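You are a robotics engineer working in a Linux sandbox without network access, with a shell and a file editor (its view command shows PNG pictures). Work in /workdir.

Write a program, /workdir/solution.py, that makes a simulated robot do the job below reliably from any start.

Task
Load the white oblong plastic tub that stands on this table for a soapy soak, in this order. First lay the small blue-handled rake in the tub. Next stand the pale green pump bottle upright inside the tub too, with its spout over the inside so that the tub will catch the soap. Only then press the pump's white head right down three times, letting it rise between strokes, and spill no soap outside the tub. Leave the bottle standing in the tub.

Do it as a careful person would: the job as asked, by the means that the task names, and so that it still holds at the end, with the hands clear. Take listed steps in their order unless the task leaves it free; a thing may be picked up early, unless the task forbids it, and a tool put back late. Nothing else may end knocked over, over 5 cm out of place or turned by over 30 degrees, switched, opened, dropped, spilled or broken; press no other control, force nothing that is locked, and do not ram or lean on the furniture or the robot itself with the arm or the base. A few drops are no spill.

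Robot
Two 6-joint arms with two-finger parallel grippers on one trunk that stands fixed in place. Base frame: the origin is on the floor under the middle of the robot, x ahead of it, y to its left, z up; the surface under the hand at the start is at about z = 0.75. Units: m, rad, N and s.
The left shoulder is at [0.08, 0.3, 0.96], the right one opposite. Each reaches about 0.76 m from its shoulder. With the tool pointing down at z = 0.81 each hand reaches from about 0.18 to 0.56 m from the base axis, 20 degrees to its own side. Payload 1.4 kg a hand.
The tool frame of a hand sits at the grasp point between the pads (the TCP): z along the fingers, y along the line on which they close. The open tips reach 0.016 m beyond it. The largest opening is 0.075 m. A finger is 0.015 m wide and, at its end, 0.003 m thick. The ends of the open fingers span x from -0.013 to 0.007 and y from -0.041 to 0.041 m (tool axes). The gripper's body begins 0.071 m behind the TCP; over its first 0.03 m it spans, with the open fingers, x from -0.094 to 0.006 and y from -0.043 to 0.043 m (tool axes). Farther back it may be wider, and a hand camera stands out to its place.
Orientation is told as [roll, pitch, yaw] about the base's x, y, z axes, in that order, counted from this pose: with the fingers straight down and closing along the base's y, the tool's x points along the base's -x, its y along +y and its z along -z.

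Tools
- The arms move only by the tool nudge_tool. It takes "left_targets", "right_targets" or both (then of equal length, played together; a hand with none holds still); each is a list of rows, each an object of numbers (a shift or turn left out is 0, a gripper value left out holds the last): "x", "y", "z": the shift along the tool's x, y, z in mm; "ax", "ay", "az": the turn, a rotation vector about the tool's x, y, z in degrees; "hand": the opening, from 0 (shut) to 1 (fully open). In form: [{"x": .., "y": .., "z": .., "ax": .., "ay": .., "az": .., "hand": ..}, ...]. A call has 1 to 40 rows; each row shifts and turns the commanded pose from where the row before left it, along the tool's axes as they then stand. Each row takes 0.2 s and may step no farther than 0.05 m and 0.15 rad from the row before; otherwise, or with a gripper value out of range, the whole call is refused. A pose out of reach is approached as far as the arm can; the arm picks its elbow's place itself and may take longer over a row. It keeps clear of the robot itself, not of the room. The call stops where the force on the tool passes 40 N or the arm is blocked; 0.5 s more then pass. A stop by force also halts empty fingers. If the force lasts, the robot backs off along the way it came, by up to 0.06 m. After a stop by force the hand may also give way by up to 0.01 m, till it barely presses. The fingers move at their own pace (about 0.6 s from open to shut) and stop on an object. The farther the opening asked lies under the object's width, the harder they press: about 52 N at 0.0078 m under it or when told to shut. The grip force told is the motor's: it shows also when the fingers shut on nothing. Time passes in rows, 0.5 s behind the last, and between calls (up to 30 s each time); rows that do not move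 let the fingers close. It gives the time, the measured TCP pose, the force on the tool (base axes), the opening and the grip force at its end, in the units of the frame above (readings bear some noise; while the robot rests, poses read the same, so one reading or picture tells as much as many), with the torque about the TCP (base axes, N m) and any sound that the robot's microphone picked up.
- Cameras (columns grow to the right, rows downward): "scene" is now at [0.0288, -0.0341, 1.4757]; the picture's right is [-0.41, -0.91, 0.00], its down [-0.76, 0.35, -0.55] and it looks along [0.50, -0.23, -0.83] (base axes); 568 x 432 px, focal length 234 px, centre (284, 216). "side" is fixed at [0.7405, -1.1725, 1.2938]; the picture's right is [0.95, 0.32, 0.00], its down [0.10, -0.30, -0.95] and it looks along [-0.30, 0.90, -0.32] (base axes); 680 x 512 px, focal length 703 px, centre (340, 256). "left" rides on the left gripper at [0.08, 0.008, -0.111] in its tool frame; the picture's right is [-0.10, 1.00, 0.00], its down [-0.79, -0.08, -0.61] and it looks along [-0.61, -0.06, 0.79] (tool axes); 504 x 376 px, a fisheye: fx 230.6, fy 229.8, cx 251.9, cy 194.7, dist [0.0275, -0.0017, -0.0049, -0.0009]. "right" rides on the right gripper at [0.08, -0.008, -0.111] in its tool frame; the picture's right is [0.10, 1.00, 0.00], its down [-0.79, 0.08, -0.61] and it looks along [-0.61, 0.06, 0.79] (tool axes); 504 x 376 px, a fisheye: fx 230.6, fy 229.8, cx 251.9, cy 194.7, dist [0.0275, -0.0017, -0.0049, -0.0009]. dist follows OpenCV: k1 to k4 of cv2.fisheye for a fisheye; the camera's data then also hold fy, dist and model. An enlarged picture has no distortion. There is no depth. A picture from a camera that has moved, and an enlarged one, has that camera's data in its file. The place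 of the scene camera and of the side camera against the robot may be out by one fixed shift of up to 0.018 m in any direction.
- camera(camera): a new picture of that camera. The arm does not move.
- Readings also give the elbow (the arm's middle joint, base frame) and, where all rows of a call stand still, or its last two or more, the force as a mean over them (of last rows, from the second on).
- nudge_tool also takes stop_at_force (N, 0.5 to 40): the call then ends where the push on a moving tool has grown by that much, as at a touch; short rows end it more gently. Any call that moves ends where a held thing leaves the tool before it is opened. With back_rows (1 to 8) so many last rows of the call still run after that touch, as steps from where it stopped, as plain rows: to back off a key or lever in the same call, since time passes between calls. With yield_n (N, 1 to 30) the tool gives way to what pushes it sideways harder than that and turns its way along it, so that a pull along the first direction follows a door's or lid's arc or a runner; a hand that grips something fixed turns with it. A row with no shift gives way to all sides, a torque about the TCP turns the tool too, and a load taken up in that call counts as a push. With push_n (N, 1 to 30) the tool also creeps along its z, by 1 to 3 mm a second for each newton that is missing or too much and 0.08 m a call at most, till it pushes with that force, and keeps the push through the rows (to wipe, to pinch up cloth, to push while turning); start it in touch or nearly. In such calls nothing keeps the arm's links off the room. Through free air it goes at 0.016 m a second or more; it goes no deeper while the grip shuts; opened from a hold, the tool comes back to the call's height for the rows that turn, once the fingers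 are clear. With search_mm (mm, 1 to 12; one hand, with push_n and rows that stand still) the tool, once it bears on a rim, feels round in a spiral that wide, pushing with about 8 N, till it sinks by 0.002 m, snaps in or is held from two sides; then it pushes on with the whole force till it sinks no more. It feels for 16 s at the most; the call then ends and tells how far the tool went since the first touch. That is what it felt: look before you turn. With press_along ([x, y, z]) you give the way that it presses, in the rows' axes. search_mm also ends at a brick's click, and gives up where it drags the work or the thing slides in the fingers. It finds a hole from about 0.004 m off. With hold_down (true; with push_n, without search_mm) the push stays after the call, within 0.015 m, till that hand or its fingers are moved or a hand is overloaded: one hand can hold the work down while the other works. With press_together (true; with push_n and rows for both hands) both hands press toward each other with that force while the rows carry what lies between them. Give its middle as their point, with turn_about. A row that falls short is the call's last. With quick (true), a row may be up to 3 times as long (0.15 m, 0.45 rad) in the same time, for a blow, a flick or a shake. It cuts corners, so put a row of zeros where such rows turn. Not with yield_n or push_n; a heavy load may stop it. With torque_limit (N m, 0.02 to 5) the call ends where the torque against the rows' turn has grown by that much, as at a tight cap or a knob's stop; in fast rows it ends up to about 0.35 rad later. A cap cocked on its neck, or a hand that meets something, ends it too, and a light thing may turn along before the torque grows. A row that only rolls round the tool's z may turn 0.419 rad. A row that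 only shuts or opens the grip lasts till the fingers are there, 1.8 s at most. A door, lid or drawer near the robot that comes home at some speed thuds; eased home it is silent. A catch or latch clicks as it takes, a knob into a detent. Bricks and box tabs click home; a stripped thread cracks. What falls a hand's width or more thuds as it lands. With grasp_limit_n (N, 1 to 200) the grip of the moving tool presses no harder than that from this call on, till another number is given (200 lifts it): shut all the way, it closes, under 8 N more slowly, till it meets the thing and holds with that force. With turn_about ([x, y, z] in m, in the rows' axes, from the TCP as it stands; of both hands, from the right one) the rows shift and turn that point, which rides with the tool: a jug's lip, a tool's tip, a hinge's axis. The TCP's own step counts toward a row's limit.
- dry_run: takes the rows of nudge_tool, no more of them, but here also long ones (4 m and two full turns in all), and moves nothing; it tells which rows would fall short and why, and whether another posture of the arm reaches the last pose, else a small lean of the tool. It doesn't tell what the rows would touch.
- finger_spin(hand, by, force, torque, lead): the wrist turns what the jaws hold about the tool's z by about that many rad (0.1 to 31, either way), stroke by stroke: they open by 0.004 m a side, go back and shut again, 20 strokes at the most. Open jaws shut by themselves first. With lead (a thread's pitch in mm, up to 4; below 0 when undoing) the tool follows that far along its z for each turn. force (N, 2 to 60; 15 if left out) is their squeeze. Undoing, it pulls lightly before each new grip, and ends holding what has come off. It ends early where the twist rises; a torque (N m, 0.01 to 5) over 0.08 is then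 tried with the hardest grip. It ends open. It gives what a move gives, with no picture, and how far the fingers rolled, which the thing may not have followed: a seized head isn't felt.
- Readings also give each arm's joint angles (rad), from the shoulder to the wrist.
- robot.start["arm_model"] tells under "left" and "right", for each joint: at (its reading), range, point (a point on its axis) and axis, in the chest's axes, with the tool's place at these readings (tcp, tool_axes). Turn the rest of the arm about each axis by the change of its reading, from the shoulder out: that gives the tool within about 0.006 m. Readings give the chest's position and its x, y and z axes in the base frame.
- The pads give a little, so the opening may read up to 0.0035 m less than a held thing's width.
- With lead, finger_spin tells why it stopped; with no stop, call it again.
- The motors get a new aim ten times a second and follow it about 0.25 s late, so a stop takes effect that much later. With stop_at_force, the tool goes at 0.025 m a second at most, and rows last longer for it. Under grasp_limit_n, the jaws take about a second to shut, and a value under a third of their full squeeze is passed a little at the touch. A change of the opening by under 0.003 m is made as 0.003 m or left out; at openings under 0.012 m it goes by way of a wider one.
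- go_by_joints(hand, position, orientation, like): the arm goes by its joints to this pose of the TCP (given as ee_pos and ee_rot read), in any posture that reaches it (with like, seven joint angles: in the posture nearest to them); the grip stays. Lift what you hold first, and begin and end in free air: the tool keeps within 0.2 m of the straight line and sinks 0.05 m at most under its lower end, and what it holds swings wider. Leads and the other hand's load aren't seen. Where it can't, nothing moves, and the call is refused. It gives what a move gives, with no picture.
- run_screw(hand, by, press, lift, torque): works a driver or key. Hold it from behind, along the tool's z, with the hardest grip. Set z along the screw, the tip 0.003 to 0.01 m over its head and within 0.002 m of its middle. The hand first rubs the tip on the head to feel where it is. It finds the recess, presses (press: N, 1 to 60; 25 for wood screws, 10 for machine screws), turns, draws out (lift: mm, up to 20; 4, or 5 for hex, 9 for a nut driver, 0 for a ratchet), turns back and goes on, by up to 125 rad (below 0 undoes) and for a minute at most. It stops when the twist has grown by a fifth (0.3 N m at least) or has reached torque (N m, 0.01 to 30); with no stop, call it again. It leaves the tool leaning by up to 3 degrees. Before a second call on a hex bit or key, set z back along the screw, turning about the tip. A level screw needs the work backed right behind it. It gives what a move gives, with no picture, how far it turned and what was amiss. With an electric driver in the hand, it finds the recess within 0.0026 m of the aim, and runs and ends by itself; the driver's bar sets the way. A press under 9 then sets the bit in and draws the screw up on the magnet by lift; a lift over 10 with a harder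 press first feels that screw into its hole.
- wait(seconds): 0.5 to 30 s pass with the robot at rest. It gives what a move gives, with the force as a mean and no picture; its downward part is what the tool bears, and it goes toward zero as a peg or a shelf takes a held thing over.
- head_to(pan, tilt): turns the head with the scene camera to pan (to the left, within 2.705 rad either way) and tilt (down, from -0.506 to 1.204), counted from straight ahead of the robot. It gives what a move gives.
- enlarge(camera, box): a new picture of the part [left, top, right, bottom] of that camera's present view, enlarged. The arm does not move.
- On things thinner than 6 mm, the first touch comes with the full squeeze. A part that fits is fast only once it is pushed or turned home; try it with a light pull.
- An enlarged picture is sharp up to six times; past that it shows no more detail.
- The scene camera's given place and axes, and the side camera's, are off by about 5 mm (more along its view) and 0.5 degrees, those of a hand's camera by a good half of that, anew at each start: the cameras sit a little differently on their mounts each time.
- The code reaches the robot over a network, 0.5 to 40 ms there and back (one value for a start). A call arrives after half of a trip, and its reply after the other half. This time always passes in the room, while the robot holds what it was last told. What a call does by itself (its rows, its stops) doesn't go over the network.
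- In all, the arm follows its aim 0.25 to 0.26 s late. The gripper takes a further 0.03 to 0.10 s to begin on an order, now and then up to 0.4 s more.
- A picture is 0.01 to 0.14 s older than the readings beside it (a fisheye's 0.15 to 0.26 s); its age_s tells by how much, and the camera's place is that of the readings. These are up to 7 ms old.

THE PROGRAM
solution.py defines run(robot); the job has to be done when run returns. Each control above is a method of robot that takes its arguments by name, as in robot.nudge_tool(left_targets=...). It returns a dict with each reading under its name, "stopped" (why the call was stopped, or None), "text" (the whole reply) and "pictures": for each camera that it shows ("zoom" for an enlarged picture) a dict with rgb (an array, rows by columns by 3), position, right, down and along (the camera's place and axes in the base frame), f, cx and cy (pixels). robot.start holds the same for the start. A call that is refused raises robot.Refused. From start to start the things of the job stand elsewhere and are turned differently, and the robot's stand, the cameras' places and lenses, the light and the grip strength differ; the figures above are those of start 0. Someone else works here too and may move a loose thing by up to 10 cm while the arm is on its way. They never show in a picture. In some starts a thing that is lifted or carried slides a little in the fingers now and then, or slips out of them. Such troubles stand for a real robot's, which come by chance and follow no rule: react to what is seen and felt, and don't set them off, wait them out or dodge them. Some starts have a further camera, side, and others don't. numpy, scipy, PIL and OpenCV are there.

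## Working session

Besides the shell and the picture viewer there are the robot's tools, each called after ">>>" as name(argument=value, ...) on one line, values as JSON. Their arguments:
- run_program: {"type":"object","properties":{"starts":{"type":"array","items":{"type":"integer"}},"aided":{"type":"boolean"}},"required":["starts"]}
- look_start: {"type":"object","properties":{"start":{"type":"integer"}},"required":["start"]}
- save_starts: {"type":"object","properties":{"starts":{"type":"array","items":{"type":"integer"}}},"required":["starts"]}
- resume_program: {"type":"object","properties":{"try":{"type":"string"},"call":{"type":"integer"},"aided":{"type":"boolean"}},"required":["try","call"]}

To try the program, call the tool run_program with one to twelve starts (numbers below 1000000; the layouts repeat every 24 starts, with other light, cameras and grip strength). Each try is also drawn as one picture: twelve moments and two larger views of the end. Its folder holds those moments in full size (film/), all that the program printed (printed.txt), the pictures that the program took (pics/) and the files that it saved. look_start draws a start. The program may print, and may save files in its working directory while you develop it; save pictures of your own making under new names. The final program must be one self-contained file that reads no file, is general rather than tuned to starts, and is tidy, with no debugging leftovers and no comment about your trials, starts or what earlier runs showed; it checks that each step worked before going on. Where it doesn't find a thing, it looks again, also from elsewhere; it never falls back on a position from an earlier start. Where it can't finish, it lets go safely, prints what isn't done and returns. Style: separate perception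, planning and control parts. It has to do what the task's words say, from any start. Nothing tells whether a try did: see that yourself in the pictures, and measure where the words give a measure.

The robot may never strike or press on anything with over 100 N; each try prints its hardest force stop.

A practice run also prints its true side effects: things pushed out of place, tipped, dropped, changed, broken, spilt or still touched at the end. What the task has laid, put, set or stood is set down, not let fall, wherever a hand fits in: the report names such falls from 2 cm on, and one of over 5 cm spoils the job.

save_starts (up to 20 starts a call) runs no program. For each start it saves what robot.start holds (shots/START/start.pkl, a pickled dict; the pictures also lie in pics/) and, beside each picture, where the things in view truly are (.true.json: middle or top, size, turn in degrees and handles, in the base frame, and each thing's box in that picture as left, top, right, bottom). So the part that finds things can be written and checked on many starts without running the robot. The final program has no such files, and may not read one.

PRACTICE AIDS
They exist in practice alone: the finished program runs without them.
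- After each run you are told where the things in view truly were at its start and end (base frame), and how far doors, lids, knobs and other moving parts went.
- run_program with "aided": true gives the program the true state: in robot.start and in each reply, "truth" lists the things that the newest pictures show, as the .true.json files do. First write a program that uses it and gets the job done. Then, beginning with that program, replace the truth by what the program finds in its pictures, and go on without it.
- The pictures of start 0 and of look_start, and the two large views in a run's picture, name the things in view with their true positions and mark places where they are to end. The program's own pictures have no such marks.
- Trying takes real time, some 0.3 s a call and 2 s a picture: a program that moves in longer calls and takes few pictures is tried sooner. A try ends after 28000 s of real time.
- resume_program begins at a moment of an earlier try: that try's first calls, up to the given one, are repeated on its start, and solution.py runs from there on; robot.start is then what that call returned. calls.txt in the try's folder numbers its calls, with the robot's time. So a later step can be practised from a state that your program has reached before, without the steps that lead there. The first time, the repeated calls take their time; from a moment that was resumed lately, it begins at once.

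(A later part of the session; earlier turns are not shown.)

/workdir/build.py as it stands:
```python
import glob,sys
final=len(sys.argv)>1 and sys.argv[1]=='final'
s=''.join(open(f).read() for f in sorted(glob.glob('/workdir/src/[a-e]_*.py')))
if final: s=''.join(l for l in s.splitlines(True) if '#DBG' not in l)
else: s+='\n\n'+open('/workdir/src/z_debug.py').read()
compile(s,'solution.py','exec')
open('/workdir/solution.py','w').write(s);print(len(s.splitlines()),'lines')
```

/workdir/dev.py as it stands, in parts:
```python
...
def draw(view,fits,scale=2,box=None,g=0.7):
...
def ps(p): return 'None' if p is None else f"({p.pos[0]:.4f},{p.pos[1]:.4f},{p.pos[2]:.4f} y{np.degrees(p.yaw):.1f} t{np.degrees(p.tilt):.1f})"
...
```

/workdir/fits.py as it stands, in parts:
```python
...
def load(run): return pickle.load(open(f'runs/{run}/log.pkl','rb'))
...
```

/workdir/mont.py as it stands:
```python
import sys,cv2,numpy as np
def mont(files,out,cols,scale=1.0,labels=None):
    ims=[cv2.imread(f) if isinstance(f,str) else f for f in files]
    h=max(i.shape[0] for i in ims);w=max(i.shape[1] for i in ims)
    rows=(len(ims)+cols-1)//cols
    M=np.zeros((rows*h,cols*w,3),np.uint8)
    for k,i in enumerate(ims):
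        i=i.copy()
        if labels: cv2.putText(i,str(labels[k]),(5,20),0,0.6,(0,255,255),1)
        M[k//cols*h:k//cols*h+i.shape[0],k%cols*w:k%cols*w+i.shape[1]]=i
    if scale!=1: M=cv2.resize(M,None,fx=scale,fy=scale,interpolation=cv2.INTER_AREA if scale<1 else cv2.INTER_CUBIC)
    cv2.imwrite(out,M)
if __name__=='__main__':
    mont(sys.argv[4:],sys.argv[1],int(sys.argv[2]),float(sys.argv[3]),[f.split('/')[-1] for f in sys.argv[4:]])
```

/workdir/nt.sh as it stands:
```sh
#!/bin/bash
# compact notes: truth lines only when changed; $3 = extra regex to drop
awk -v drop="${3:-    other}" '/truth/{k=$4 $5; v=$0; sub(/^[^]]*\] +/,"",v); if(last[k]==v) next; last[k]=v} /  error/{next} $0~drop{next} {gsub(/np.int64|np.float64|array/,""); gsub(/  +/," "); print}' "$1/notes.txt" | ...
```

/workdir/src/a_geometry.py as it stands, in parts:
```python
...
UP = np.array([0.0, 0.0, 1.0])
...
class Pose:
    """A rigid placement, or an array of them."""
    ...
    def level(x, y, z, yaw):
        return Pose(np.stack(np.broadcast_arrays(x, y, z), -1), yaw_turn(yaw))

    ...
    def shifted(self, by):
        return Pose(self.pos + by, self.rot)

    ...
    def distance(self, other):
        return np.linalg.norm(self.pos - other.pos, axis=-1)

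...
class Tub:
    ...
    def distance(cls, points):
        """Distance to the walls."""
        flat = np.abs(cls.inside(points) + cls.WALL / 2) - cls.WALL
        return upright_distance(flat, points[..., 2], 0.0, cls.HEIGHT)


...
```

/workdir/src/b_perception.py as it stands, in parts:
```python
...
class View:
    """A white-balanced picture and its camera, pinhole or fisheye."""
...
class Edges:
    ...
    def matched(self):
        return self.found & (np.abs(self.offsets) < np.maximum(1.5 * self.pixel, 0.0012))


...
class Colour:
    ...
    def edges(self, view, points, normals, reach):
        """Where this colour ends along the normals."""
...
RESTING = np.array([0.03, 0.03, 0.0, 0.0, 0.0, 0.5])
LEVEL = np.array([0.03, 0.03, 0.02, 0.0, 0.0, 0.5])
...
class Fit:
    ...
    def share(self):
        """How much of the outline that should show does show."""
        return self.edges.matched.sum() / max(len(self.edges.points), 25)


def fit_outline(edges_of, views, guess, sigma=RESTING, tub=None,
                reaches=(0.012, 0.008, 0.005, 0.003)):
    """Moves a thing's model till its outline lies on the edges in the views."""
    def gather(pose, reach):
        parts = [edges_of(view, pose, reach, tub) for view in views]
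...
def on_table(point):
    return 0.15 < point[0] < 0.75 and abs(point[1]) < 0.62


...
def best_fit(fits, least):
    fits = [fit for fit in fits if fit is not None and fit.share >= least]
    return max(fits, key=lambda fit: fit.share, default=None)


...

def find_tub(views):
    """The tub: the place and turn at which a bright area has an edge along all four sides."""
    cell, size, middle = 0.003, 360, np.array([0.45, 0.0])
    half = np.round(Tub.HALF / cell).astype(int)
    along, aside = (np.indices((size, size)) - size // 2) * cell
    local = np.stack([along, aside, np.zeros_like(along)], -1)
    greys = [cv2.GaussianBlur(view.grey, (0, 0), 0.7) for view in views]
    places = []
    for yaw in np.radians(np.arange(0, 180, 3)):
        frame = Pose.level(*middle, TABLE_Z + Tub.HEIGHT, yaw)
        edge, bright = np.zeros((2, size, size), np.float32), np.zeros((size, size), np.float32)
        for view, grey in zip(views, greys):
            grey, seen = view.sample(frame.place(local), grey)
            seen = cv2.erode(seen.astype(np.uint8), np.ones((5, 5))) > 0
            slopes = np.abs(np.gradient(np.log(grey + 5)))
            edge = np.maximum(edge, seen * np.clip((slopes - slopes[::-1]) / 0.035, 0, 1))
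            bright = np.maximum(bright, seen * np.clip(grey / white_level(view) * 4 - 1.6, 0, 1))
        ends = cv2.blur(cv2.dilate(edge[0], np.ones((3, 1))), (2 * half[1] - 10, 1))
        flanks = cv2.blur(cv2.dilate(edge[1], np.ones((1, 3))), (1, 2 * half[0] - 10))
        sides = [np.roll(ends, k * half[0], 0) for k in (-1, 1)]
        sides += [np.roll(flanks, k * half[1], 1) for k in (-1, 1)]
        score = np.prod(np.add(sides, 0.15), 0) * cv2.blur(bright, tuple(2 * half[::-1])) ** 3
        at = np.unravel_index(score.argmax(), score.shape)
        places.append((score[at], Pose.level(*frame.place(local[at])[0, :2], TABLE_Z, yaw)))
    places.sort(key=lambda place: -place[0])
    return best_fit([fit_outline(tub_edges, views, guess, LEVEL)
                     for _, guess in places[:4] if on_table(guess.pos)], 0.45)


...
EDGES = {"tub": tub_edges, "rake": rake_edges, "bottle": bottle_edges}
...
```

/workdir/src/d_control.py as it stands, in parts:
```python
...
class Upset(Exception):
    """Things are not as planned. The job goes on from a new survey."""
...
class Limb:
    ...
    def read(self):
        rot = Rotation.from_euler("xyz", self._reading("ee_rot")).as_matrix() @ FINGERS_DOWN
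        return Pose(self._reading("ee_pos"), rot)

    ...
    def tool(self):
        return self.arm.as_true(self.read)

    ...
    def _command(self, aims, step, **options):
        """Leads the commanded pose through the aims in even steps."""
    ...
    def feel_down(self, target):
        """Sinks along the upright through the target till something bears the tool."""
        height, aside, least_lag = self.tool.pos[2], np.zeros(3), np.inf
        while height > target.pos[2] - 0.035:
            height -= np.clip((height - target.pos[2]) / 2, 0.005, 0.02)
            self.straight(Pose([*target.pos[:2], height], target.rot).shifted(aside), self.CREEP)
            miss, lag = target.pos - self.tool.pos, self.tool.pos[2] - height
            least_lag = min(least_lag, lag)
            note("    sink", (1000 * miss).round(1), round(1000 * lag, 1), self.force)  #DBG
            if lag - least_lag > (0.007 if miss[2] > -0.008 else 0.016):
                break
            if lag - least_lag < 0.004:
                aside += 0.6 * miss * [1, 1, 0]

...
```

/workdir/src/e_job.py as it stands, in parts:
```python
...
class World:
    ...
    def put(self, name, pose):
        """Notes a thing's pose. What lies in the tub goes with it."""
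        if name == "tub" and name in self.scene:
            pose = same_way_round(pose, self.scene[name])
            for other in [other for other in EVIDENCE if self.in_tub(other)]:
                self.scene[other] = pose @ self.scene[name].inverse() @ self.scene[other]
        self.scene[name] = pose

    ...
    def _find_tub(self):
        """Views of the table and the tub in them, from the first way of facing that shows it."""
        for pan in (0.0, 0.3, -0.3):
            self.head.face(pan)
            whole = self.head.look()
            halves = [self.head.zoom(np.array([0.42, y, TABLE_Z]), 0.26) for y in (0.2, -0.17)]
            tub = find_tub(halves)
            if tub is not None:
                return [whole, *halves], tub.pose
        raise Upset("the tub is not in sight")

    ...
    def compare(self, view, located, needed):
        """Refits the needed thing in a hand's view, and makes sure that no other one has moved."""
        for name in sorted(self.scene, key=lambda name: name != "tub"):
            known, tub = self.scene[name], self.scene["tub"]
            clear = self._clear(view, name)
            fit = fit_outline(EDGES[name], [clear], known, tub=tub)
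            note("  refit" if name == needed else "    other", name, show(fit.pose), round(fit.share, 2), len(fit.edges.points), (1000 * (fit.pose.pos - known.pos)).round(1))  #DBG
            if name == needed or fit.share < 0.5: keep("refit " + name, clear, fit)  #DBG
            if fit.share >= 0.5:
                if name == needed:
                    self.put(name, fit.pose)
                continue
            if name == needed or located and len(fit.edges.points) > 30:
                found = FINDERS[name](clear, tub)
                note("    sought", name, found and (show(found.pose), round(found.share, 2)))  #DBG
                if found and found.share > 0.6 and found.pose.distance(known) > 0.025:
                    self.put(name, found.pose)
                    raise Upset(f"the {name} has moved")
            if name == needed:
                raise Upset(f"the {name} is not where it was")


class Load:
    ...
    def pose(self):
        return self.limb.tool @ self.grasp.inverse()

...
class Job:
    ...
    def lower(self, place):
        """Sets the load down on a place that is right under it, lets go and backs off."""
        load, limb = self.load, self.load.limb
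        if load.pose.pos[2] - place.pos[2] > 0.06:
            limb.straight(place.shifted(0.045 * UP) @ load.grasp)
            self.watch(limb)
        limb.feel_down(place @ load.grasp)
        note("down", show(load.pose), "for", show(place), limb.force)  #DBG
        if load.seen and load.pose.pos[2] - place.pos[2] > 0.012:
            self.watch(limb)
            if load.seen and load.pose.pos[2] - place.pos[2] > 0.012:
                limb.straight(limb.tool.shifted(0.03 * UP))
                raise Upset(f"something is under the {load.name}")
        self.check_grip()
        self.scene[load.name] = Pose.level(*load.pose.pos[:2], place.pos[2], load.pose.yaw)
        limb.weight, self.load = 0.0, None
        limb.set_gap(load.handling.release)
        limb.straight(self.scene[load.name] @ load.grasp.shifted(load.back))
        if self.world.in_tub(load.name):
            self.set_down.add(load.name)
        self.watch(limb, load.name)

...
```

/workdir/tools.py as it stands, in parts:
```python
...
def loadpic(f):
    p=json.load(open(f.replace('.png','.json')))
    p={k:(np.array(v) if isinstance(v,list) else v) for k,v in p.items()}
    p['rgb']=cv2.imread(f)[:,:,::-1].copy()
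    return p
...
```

```bash
cd /workdir && ./nt.sh runs/010_start3 170 'other|sink' | grep -E 'way rake|truth g rake|place|survey|down' | head -24; echo; for s in 8 9 10; do echo == $s; ./nt.sh runs/010_start$s 170 'other|sink|way|survey' | grep -A12 'plan bottle' | grep -E 'plan|grasp|truth bottle|held|STOP' | head -12; done; python - <<'E'
import pickle,numpy as np
for s,ns in ((8,range(64,70)),(9,range(70,75)),(10,range(101,106))):
    L=pickle.load(open(f'/workdir/runs/010_start{s}/log.pkl','rb'))
    for l in L:
        if l['kind']=='call' and l['n'] in ns:
            r=l['reply'];print(s,l['n'],l['control'],r.get('time_s'),r.get('left_ee_pos'),r.get('left_finger_gap'),r.get('left_finger_force'),r.get('left_wrist_force'),r.get('heard'))
E
```

```text
[8 11.4] truth g rake [0.399, 0.31, 0.757] 151.0 0 [0.75, 0.764]
[13 11.4] way rake (0.4076,0.3006,0.7500 y151.3 t0.0) [0.074, 0.006]
[13 11.4] survey {'tub': '(0.4309,-0.1429,0.7500 y158.2 t0.0)', 'bottle': '(0.4442,0.1140,0.7500 y98.0 t0.0)', 'rake': '(0.4076,0.3006,0.7500 y151.3 t0.0)'} missing []
[18 23.8] way rake (0.4084,0.3002,0.7500 y151.2 t0.0) [0.054, 0.011]
[26 33.0] truth g rake [0.396, 0.311, 0.796] 151.0 1 [0.787, 0.804]
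[26 33.0] place (0.3200,0.0900,0.7500 y80.0 t0.0) 0.04
[28 37.2] truth g rake [0.287, 0.217, 0.799] 103.0 1 [0.791, 0.806]
[30 40.0] truth g rake [0.334, 0.118, 0.802] 80.0 1 [0.794, 0.81]
[39 50.8] down (0.3212,0.0905,0.7461 y80.2 t0.9) for (0.3200,0.0900,0.7500 y80.0 t0.0) [-1.5 -0.3 8.8]
[42 54.5] truth g rake [0.333, 0.114, 0.757] 79.0 0 [0.75, 0.764]
[50 61.7] way rake (0.3211,0.0939,0.7500 y79.6 t0.0) [0.125, 0.006]
[50 61.7] survey {'tub': '(0.4309,-0.1429,0.7500 y158.2 t0.0)', 'bottle': '(0.4442,0.1141,0.7500 y98.2 t0.0)', 'rake': '(0.3211,0.0939,0.7500 y79.6 t0.0)'} missing []
[55 75.5] way rake (0.3210,0.0942,0.7500 y79.7 t0.0) [0.045, 0.01]
[63 84.5] truth g rake [0.332, 0.111, 0.793] 79.0 1 [0.784, 0.801]
[63 84.5] place (0.4531,-0.1518,0.7540 y-21.8 t0.0) 0.1
[65 88.5] truth g rake [0.38, 0.002, 0.893] 44.0 2 [0.884, 0.902]
[67 91.1] truth g rake [0.44, -0.076, 0.894] 10.0 2 [0.884, 0.903]
[69 94.1] truth g rake [0.479, -0.157, 0.871] -22.0 1 [0.863, 0.879]
[72 97.2] truth g rake [0.478, -0.159, 0.815] -22.0 1 [0.806, 0.823]
[80 107.3] down (0.4579,-0.1521,0.7498 y-21.8 t1.0) for (0.4555,-0.1529,0.7540 y-21.8 t0.0) [-0.6 0. 5.8]
[83 110.6] truth g rake [0.479, -0.164, 0.761] -22.0 0 [0.754, 0.768]
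[91 116.5] way rake (0.4536,-0.1549,0.7540 y158.5 t0.0) [0.001, 0.057]
[91 116.5] survey {'tub': '(0.3763,-0.1245,0.7500 y158.2 t0.0)', 'bottle': '(0.4442,0.1140,0.7500 y98.1 t0.0)', 'rake': '(0.4536,-0.1549,0.7540 y-21.5 t0.0)'} missing []
[104 136.7] place (0.3652,-0.1200,0.7540 y146.2 t0.0) 0.1

== 8
[54 67.7] plan bottle 3.738429361090664 0 28 (0.0040,-0.0007,0.1261 y-10.0 t145.0)
[65 86.5] at grasp (0.0014,-0.0004,0.0018 y0.1 t0.2)
[68 90.1] truth bottle [0.53, 0.053, 0.821] -66.0 2 [0.756, 0.886]
[68 90.1] held ('(0.5279,0.0483,0.7576 y-156.9 t1.8)', (0.91), 100, ([ 8. , -4.6, -34.1, -1. , 0.2, -6. ])) gap 0.0286
[75 98.4] truth bottle [0.54, 0.046, 0.813] -60.0 0 [0.75, 0.877]
[83 104.8] plan bottle 3.8269100582323032 0 28 (0.0040,-0.0007,0.1261 y-10.0 t145.0)
[93 122.4] at grasp (0.0016,0.0002,0.0010 y0.3 t0.1)
[96 126.0] truth bottle [0.538, 0.048, 0.852] -61.0 1 [0.788, 0.917]
[96 126.0] held ('(0.5361,0.0415,0.7886 y-151.2 t0.8)', (0.98), 96, ([-0.6, -1.1, 0.1, 0.2, 0.1, -0.5])) gap 0.0312
[98 131.2] truth bottle [0.403, 0.079, 0.851] 170.0 5 [0.785, 0.918]
[118 152.5] plan bottle 0.5593820817681499 1 7 (-0.0047,0.0000,0.1273 y180.0 t160.0)
[130 171.9] at grasp (0.0021,0.0014,0.0014 y0.1 t0.7)
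== 9
[56 71.0] plan bottle 1.6849274473653368 0 14 (-0.0040,-0.0007,0.1261 y-170.0 t145.0)
[68 90.0] at grasp (0.0023,-0.0001,0.0015 y0.2 t0.4)
[71 93.0] truth bottle [0.411, 0.07, 0.847] 53.0 1 [0.782, 0.911]
[71 93.0] held ('(0.4210,0.0527,0.7802 y-36.6 t1.3)', (1.0), 100, ([ 1.1, 0.8, -2.6, -0.3, -0.7, 0.3])) gap 0.0313
[72 95.6] STOPPED stopped in row 5 (left hand): the held thing left the tool; the commanded pose is now the measured one time_s: 95.6
[81 102.4] plan bottle 1.0284916272348243 0 14 (-0.0040,-0.0007,0.1261 y-170.0 t145.0)
[91 120.0] at grasp (-0.0011,-0.0005,0.0002 y-0.1 t0.1)
[94 123.0] truth bottle [0.415, 0.077, 0.848] 53.0 1 [0.784, 0.912]
[94 123.0] held ('(0.4262,0.0590,0.7816 y-36.0 t1.1)', (1.0), 106, ([ 1.7, 0.4, -2.1, -0.2, -0.9, 0.3])) gap 0.0313
[96 126.2] truth bottle [0.391, -0.022, 0.948] 29.0 1 [0.883, 1.012]
== 10
[91 117.7] plan bottle 0.7774865079785216 0 9 (-0.0041,0.0000,0.1261 y180.0 t145.0)
[101 134.3] at grasp (-0.0017,-0.0004,-0.0002 y-0.2 t0.1)
[103 138.0] STOPPED stopped in row 6 (left hand): the held thing left the tool; the commanded pose is now the measured one time_s: 138.0
[112 144.8] plan bottle 0.9000971380865762 0 9 (-0.0041,0.0000,0.1261 y180.0 t145.0)
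[124 163.6] at grasp (-0.0017,0.0003,0.0008 y0.0 t0.4)
[127 166.7] truth bottle [0.441, 0.042, 0.848] 54.0 1 [0.784, 0.912]
[127 166.7] held ('(0.4220,0.0373,0.7822 y-36.3 t1.2)', (0.99), 103, ([ 1. , -1. , -0.8, 0.2, -0.6, -0.8])) gap 0.0313
[129 169.6] truth bottle [0.42, -0.038, 0.951] 47.0 1 [0.887, 1.015]
8 64 nudge_tool 85.6 [0.5425, 0.0562, 0.8697] 0.075 0.0 [-5.5, 3.6, -0.2] None
8 65 nudge_tool 86.5 [0.5432, 0.0557, 0.8701] 0.075 0.0 [-3.5, 1.7, -0.5] None
8 66 nudge_tool 87.9 [0.544, 0.0549, 0.8713] 0.0312 59.1 [-4.9, 2.5, -0.5] None
8 67 nudge_tool 90.1 [0.5427, 0.0559, 0.9141] 0.0286 58.9 [-5.6, 4.4, -5.6] None
8 68 camera None None None None None None
8 69 nudge_tool 92.3 [0.5491, 0.0549, 0.9108] 0.0286 58.7 [-7.0, 4.6, -5.3] None
9 70 nudge_tool 93.0 [0.4046, 0.0636, 0.9223] 0.0313 54.4 [0.2, 1.1, -6.6] None
9 71 camera None None None None None None
9 72 nudge_tool 95.6 [0.4102, 0.0552, 1.0272] 0.0 41.9 [0.5, 0.3, -0.2] None
9 73 wait 96.6 [0.4102, 0.0553, 1.0272] 0.0 41.7 [-0.6, 0.4, 0.2] None
9 74 wait 97.6 [0.4102, 0.0552, 1.0272] 0.0 41.5 [-0.5, 0.4, -0.7] None
10 101 nudge_tool 134.3 [0.4601, 0.0322, 0.8761] 0.0748 0.0 [-3.7, 2.6, 0.8] None
10 102 nudge_tool 135.6 [0.4623, 0.0316, 0.8772] 0.0313 53.9 [-1.7, -0.1, 2.3] None
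10 103 nudge_tool 138.0 [0.466, 0.0293, 0.9283] 0.0 39.2 [-0.2, 0.2, 0.2] None
10 104 wait 139.0 [0.4661, 0.0293, 0.9284] 0.0 40.5 [0.0, 0.7, 0.1] None
10 105 wait 140.0 [0.4661, 0.0293, 0.9285] 0.0 39.8 [-1.0, -1.0, 0.2] None
```

```bash
cd /workdir && ls runs/010_start3/pics | sed -n '1,12p;30,50p' | tr '\n' ' '; sed -n '84,92p' runs/010_start3/calls.txt | cut -c1-150; cat tools.py | head -40
```

```text
000_left.json 000_left.png 000_right.json 000_right.png 000_scene.json 000_scene.png 000_side.json 000_side.png 009_scene.json 009_scene.png 010_zoom.json 010_zoom.png 033_left.png 035_left.json 035_left.png 050_left.json 050_left.png 054_scene.json 054_scene.png 055_zoom.json 055_zoom.png 056_zoom.json 056_zoom.png 057_zoom.json 057_zoom.png 058_zoom.json 058_zoom.png 059_zoom.json 059_zoom.png 064_right.json 064_right.png 066_right.json 066_right.png 84 112.2 s wait
85 116.5 s nudge_tool
86 116.5 s camera
87 116.6 s enlarge
88 116.6 s enlarge
89 118.2 s enlarge
90 119.0 s enlarge
91 119.2 s enlarge
92 121.0 s nudge_tool
import json,cv2,numpy as np,pickle,glob,os
from mont import mont
def loadpic(f):
    p=json.load(open(f.replace('.png','.json')))
    p={k:(np.array(v) if isinstance(v,list) else v) for k,v in p.items()}
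    p['rgb']=cv2.imread(f)[:,:,::-1].copy()
    return p
def gam(im,g=0.6):
    return (255*(im/255.0)**g).astype(np.uint8)
```

```bash
cd /workdir && cat > surveys.py <<'E'
from dev import *
def surveys(d):
    """each head survey of a run: whole picture file, then zoom files; with truth from the log"""
    fs=sorted(glob.glob(d+'/pics/*.png'))
    L=pickle.load(open(d+'/log.pkl','rb'))
    heads=[l for l in L if l['kind']=='call' and l['control']=='camera' and l['arguments']['camera']=='scene']
    out=[];cur=None
    for f in fs:
        if os.path.basename(f).startswith('000'): continue
        if f.endswith('scene.png'): cur=[f];out.append(cur)
        elif f.endswith('zoom.png') and cur is not None: cur.append(f)
    return [(h['n'],h['reply'].get('truth'),o) for h,o in zip(heads,out)]
E
python - <<'E'
from surveys import *
S=surveys('runs/010_start3')
for n,T,fs in S: print(n,[os.path.basename(f) for f in fs])
n,T,fs=[s for s in S if s[0]==86][0]
V=[View(loadpic(f)) for f in fs]
fit=find_tub(V[1:3]);print(ps(fit.pose),fit.share)
good=fit_outline(tub_edges,V[1:3],Pose.level(0.431,-0.143,0.75,2.76),LEVEL);print(ps(good.pose),good.share)
bad=fit_outline(tub_edges,V[2:3],fit.pose,LEVEL);g2=fit_outline(tub_edges,V[2:3],good.pose,LEVEL)
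mont([draw(V[2],[bad],1.3),draw(V[2],[g2],1.3)],'v/a.png',2)
E
```

```text
8 ['009_scene.png', '010_zoom.png', '011_zoom.png', '012_zoom.png', '013_zoom.png', '014_zoom.png']
45 ['054_scene.png', '055_zoom.png', '056_zoom.png', '057_zoom.png', '058_zoom.png', '059_zoom.png']
86 ['104_scene.png', '105_zoom.png', '106_zoom.png', '107_zoom.png', '108_zoom.png', '109_zoom.png']
125 ['149_scene.png', '150_zoom.png', '151_zoom.png', '152_zoom.png', '153_zoom.png']
162 ['190_scene.png', '191_zoom.png', '192_zoom.png', '193_zoom.png', '194_zoom.png']
198 ['229_scene.png', '230_zoom.png', '231_zoom.png', '232_zoom.png', '233_zoom.png']
(0.3739,-0.1236,0.7548 y158.2 t0.0) 0.6596638655462185
(0.4297,-0.1458,0.7520 y158.1 t0.0) 0.9608695652173913
```

View /workdir/v/a.png

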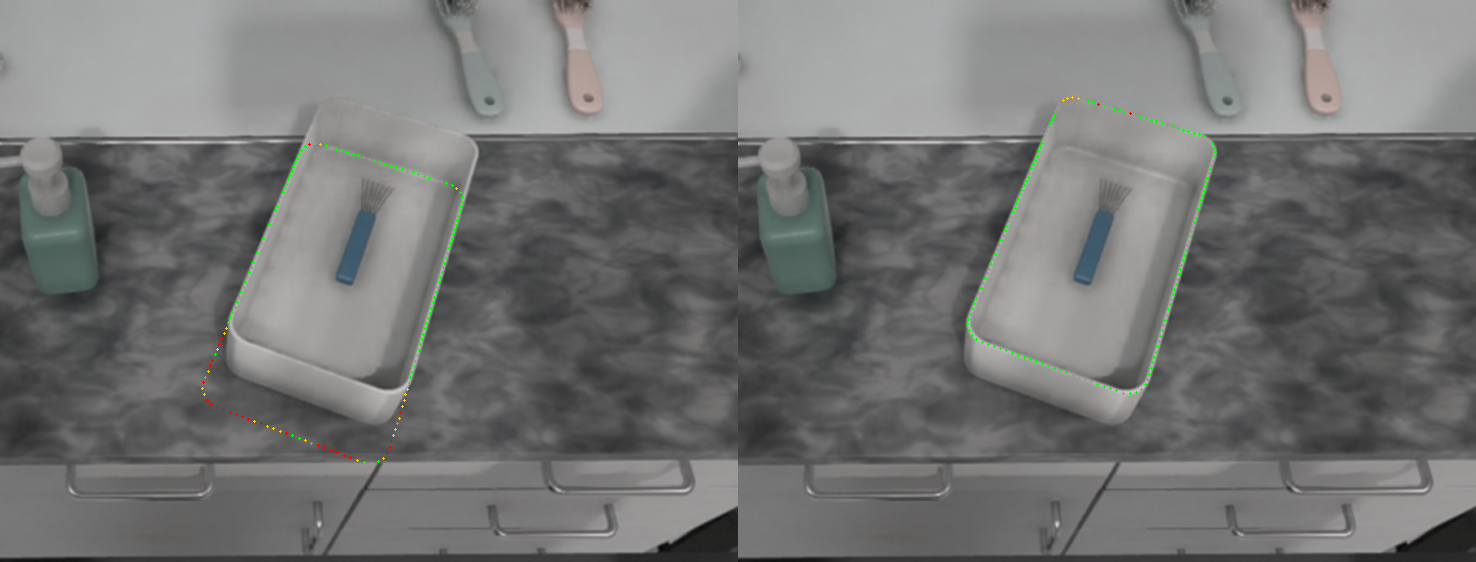

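```bash
cd /workdir && cat > an2.py <<'E'
import sys,glob,re,pickle,numpy as np
small='-s' in sys.argv
for d in sorted(sum([glob.glob(f'runs/{a}*') for a in sys.argv[1:]],[]),key=lambda d:(d[:8],int(d.split('start')[1]))):
    L=pickle.load(open(d+'/log.pkl','rb'));last={};o=[];gripped=[]
    for l in L:
        if l['kind']!='call': continue
        r=l['reply']
        if any(r.get(s+'_finger_force',0)>10 and r.get(s+'_finger_gap',0)>0.005 for s in('left','right')): gripped.append(l['n'])
        for t in r.get('truth') or []:
            if 'centre' not in t or 'pump' in t['name'][-5:] : continue
            c=np.array(t['centre']);k=t['name']
            if k in last:
                n0,c0=last[k];dd=np.linalg.norm(c-c0)
                held=any(n0-3<=g<=l['n'] for g in gripped) and ('rake' in k or 'pump bottle' in k)
                if dd>(0.0015 if small else 0.008) and not held: o.append(f"{k[-6:]} {n0}->{l['n']} {np.round(1000*(c-c0)).astype(int).tolist()}")
            last[k]=(l['n'],c)
    N=open(d+'/notes.txt').read()
    downs=[round(1000*(float(m[1])-float(m[2]))) for m in re.finditer(r'down \([^,]*,[^,]*,([\d.]+) .*?for \([^,]*,[^,]*,([\d.]+) ',N)]
    print(d[5:],o,'down',downs)
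E
python an2.py -s 009 010; ./nt.sh runs/010_start16 170 'other|way|look' | grep -A22 'place (0.4' | head -32
```

```text
009_start0 [] down [-3, 0]
010_start3 ['ng tub 80->81 [-1, -3, 0]', 'bottle 173->174 [1, 2, 0]', 'bottle 174->175 [3, 5, 1]', 'bottle 176->177 [-3, -6, -1]', 'bottle 182->183 [2, 4, 0]', 'bottle 184->185 [-2, -6, 0]', 'bottle 190->191 [2, 5, 0]', 'bottle 192->193 [-2, -6, 0]'] down [-4, -4, 0, 10]
010_start5 ['ng tub 83->84 [-3, -1, 0]'] down [-4, -4, -1]
010_start8 [] down [1, -3, -1, -2]
010_start9 [] down [-5, -1]
010_start10 [] down [-3, -4, -2]
010_start11 [] down [0, -5, 3, -1]
010_start12 ['ng tub 78->79 [0, -3, 0]'] down [-7, -4, 2]
010_start13 [] down [-2, 0]
010_start14 ['ng tub 80->81 [-2, 0, 0]'] down [-1, -6, -2]
010_start15 [] down [-4, -1]
010_start16 ['ng tub 78->79 [-2, 3, 0]'] down [-3, -5, -1]
010_start17 [] down [3, -2]
[63 86.2] place (0.4565,-0.1271,0.7540 y45.7 t0.0) 0.1
[65 90.0] truth g rake [0.366, -0.017, 0.89] 77.0 2 [0.881, 0.899]
[65 90.0] held ('(0.3678,-0.0332,0.8804 y76.2 t0.8)', (1.0), 34, ([ 0.9, -0.1, -1.6, 0. , -0.8, -0.1])) gap 0.017
[67 93.1] truth g rake [0.462, -0.11, 0.871] 46.0 1 [0.862, 0.88]
[67 93.1] held ('(0.4572,-0.1220,0.8598 y46.3 t0.7)', (1.0), 35, ([-0.2, -0.6, -0.6, 0. , 0.4, 0.3])) gap 0.017
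[67 93.1] refit tub (0.4405,-0.1449,0.7500 y45.6 t0.0) 0.94 86 [ 0.8 -0.7 0. ]
[70 96.2] truth g rake [0.464, -0.116, 0.816] 46.0 1 [0.807, 0.825]
[70 96.2] held ('(0.4589,-0.1277,0.8047 y45.5 t0.3)', (1.0), 34, ([-0. , -0.3, 0.7, -0. , 0.6, -0. ])) gap 0.017
[71 98.1] sink [ -1.4 -0.3 -36. ] 5.3 [1.4 0.2 1.7]
[72 99.6] sink [ -1.5 -0.2 -21.3] 6.0 [-0.3 0. 1.8]
[73 100.8] sink [ -1.2 -0.4 -14.7] 7.0 [-0.2 0.2 1.9]
[74 101.9] sink [-0.5 0.3 -9.1] 6.4 [-0.3 -0.3 2.4]
[75 103.0] sink [ 0.4 0.2 -3.8] 6.1 [-0.1 0.9 1.5]
[76 104.2] sink [-0.7 -0.1 1.2] 6.1 [-0.3 1.1 2. ]
[77 105.3] sink [-0.4 0.1 4.3] 8.0 [1.3 1.5 2.7]
[78 106.5] sink [-0.6 -0.3 4.8] 12.5 [-0.8 -0.1 5.8]
[78 106.5] down (0.4582,-0.1274,0.7493 y45.5 t0.7) for (0.4573,-0.1277,0.7540 y45.6 t0.0) [-0.8 -0.1 5.8]
[81 110.2] truth g rake [0.462, -0.114, 0.761] 46.0 0 [0.754, 0.768]
[81 110.2] truth ng tub [0.432, -0.142, 0.787] 46.0 0 [0.75, 0.825]
[81 110.2] refit rake (0.4547,-0.1271,0.7540 y46.0 t0.0) 0.91 89 [-3.4 0.3 0. ]
[89 116.2] survey {'tub': '(0.4377,-0.1413,0.7500 y45.7 t0.0)', 'bottle': '(0.4493,0.0887,0.7500 y115.3 t0.0)', 'rake': '(0.4537,-0.1278,0.7540 y45.1 t0.0)'} missing []
[89 116.2] plan bottle 1.5374133646707615 1 4 (-0.0040,0.0007,0.1261 y170.0 t145.0)
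[94 128.3] refit bottle (0.4486,0.0892,0.7500 y113.7 t0.0) 0.98 114 [-0.7 0.5 0. ]
```

```bash
cd /workdir && python - <<'E'
def sub(f,a,b):
    s=open(f).read(); assert s.count(a)==1,(f,a,s.count(a)); open(f,'w').write(s.replace(a,b))
P='src/b_perception.py';J='src/e_job.py';D='src/d_control.py'
sub(P,'''        return self.edges.matched.sum() / max(len(self.edges.points), 25)
''','''        return self.edges.matched.sum() / max(len(self.edges.points), 25)

    @property
    def support(self):
        """The outline points that speak for the pose, less those that speak against it."""
        return np.sum(np.where(self.edges.matched, 1.0, -0.7))
''')
sub(P,'''def find_tub(views):''','''def fit_tub(views, guess, sigma=RESTING):
    """Some of the tub's sides fit where it is not, so shifted guesses are tried against a poor fit."""
    first = fit_outline(tub_edges, views, guess, sigma)
    if first.share > 0.85:
        return first
    shifts = [(sign * x, 0, 0) for x in (0.02, 0.04, 0.06, 0.08, 0.1) for sign in (-1, 1)]
    shifts += [(0, sign * y, 0) for y in (0.02, 0.04, 0.06) for sign in (-1, 1)]
    best = max((fit_outline(tub_edges, views, first.pose @ Pose(shift), sigma) for shift in shifts),
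               key=lambda fit: fit.support)
    return best if best.support > first.support + 6 else first


def find_tub(views):''')
sub(P,'''    return best_fit([fit_outline(tub_edges, views, guess, LEVEL)
                     for _, guess in places[:4] if on_table(guess.pos)], 0.45)
''','''    fit = best_fit([fit_outline(tub_edges, views, guess, sigma)
                    for _, guess in places[:4] if on_table(guess.pos)], 0.3)
    return fit and best_fit([fit_tub(views, fit.pose, sigma)], 0.6)
''')
sub(P,'def find_tub(views):','def find_tub(views, sigma=RESTING):')
sub(J,'tub = find_tub(halves)','tub = find_tub(halves, LEVEL)')
sub(J,'''            fit = fit_outline(EDGES[name], [clear], known, tub=tub)
''','''            if name == needed == "tub":
                fit = fit_tub([clear], known)
            else:
                fit = fit_outline(EDGES[name], [clear], known, tub=tub)
''')
sub(J,'''                if name == needed:
                    self.put(name, fit.pose)
                continue
''','''                if name == needed:
                    self.put(name, fit.pose)
                if name == needed and located and fit.pose.distance(known) > 0.025:
                    raise Upset(f"the {name} has moved")
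                continue
''')
sub(D,'''            if lag - least_lag > (0.007 if miss[2] > -0.008 else 0.016):
                break
''','''            if lag - least_lag > (0.007 if miss[2] > -0.008 else 0.016):
                self._command(self.aim.shifted((lag - least_lag) * UP)[None], self.CREEP)
                break
''')
sub(D,'Sinks along the upright through the target till something bears the tool.','Sinks along the upright through the target till something bears the tool, and eases off.')
s=open(J).read(); s=s.replace('place.pos[2] > 0.012','place.pos[2] > 0.007'); open(J,'w').write(s)
E
python build.py; cat > t9.py <<'E'
from surveys import *
import sys,time
for d in sorted(sum([glob.glob(f'runs/{a}*') for a in sys.argv[1:]],[])):
    o=[]
    for n,T,fs in surveys(d):
        V=[View(loadpic(f)) for f in fs[:3]];t=time.time()
        fit=find_tub(V[1:3],LEVEL);tt=tr(T,TB) if T else None
        o.append(f"{fit.share:.2f}/{1000*np.linalg.norm((fit.pose.pos-tt.pos)[:2]) if tt else -1:.0f}" if fit else 'NONE')
    print(d[5:],*o)
E
python t9.py 010
```

```text
1845 lines
010_start10 0.98/20 0.96/20 0.97/21 0.97/21 0.95/21 0.95/20
010_start11 0.93/8 0.94/8 0.95/8 0.97/8 0.96/7 0.95/-1
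010_start12 0.97/10 0.98/10 0.96/10 0.97/10 0.97/10
010_start13 1.00/1 1.00/1 0.98/1 0.97/1
010_start14 0.96/18 0.96/18 0.97/18 0.96/18 0.96/18
010_start15 0.96/3 0.97/3 0.96/2 0.98/-1
010_start16 0.97/6 0.98/6 0.98/6 0.94/6 0.94/6
010_start17 0.97/9 1.00/9 1.00/9 0.99/9
010_start3 0.97/7 0.96/7 0.96/6 0.97/6 0.98/-1 0.99/-1
010_start5 0.99/10 0.98/10 0.98/10 0.98/10 0.98/10
010_start8 0.98/8 0.98/8 0.99/8 0.98/8 0.99/8 0.99/8
010_start9 0.98/18 1.00/19 1.00/19 0.99/19 0.98/19
```

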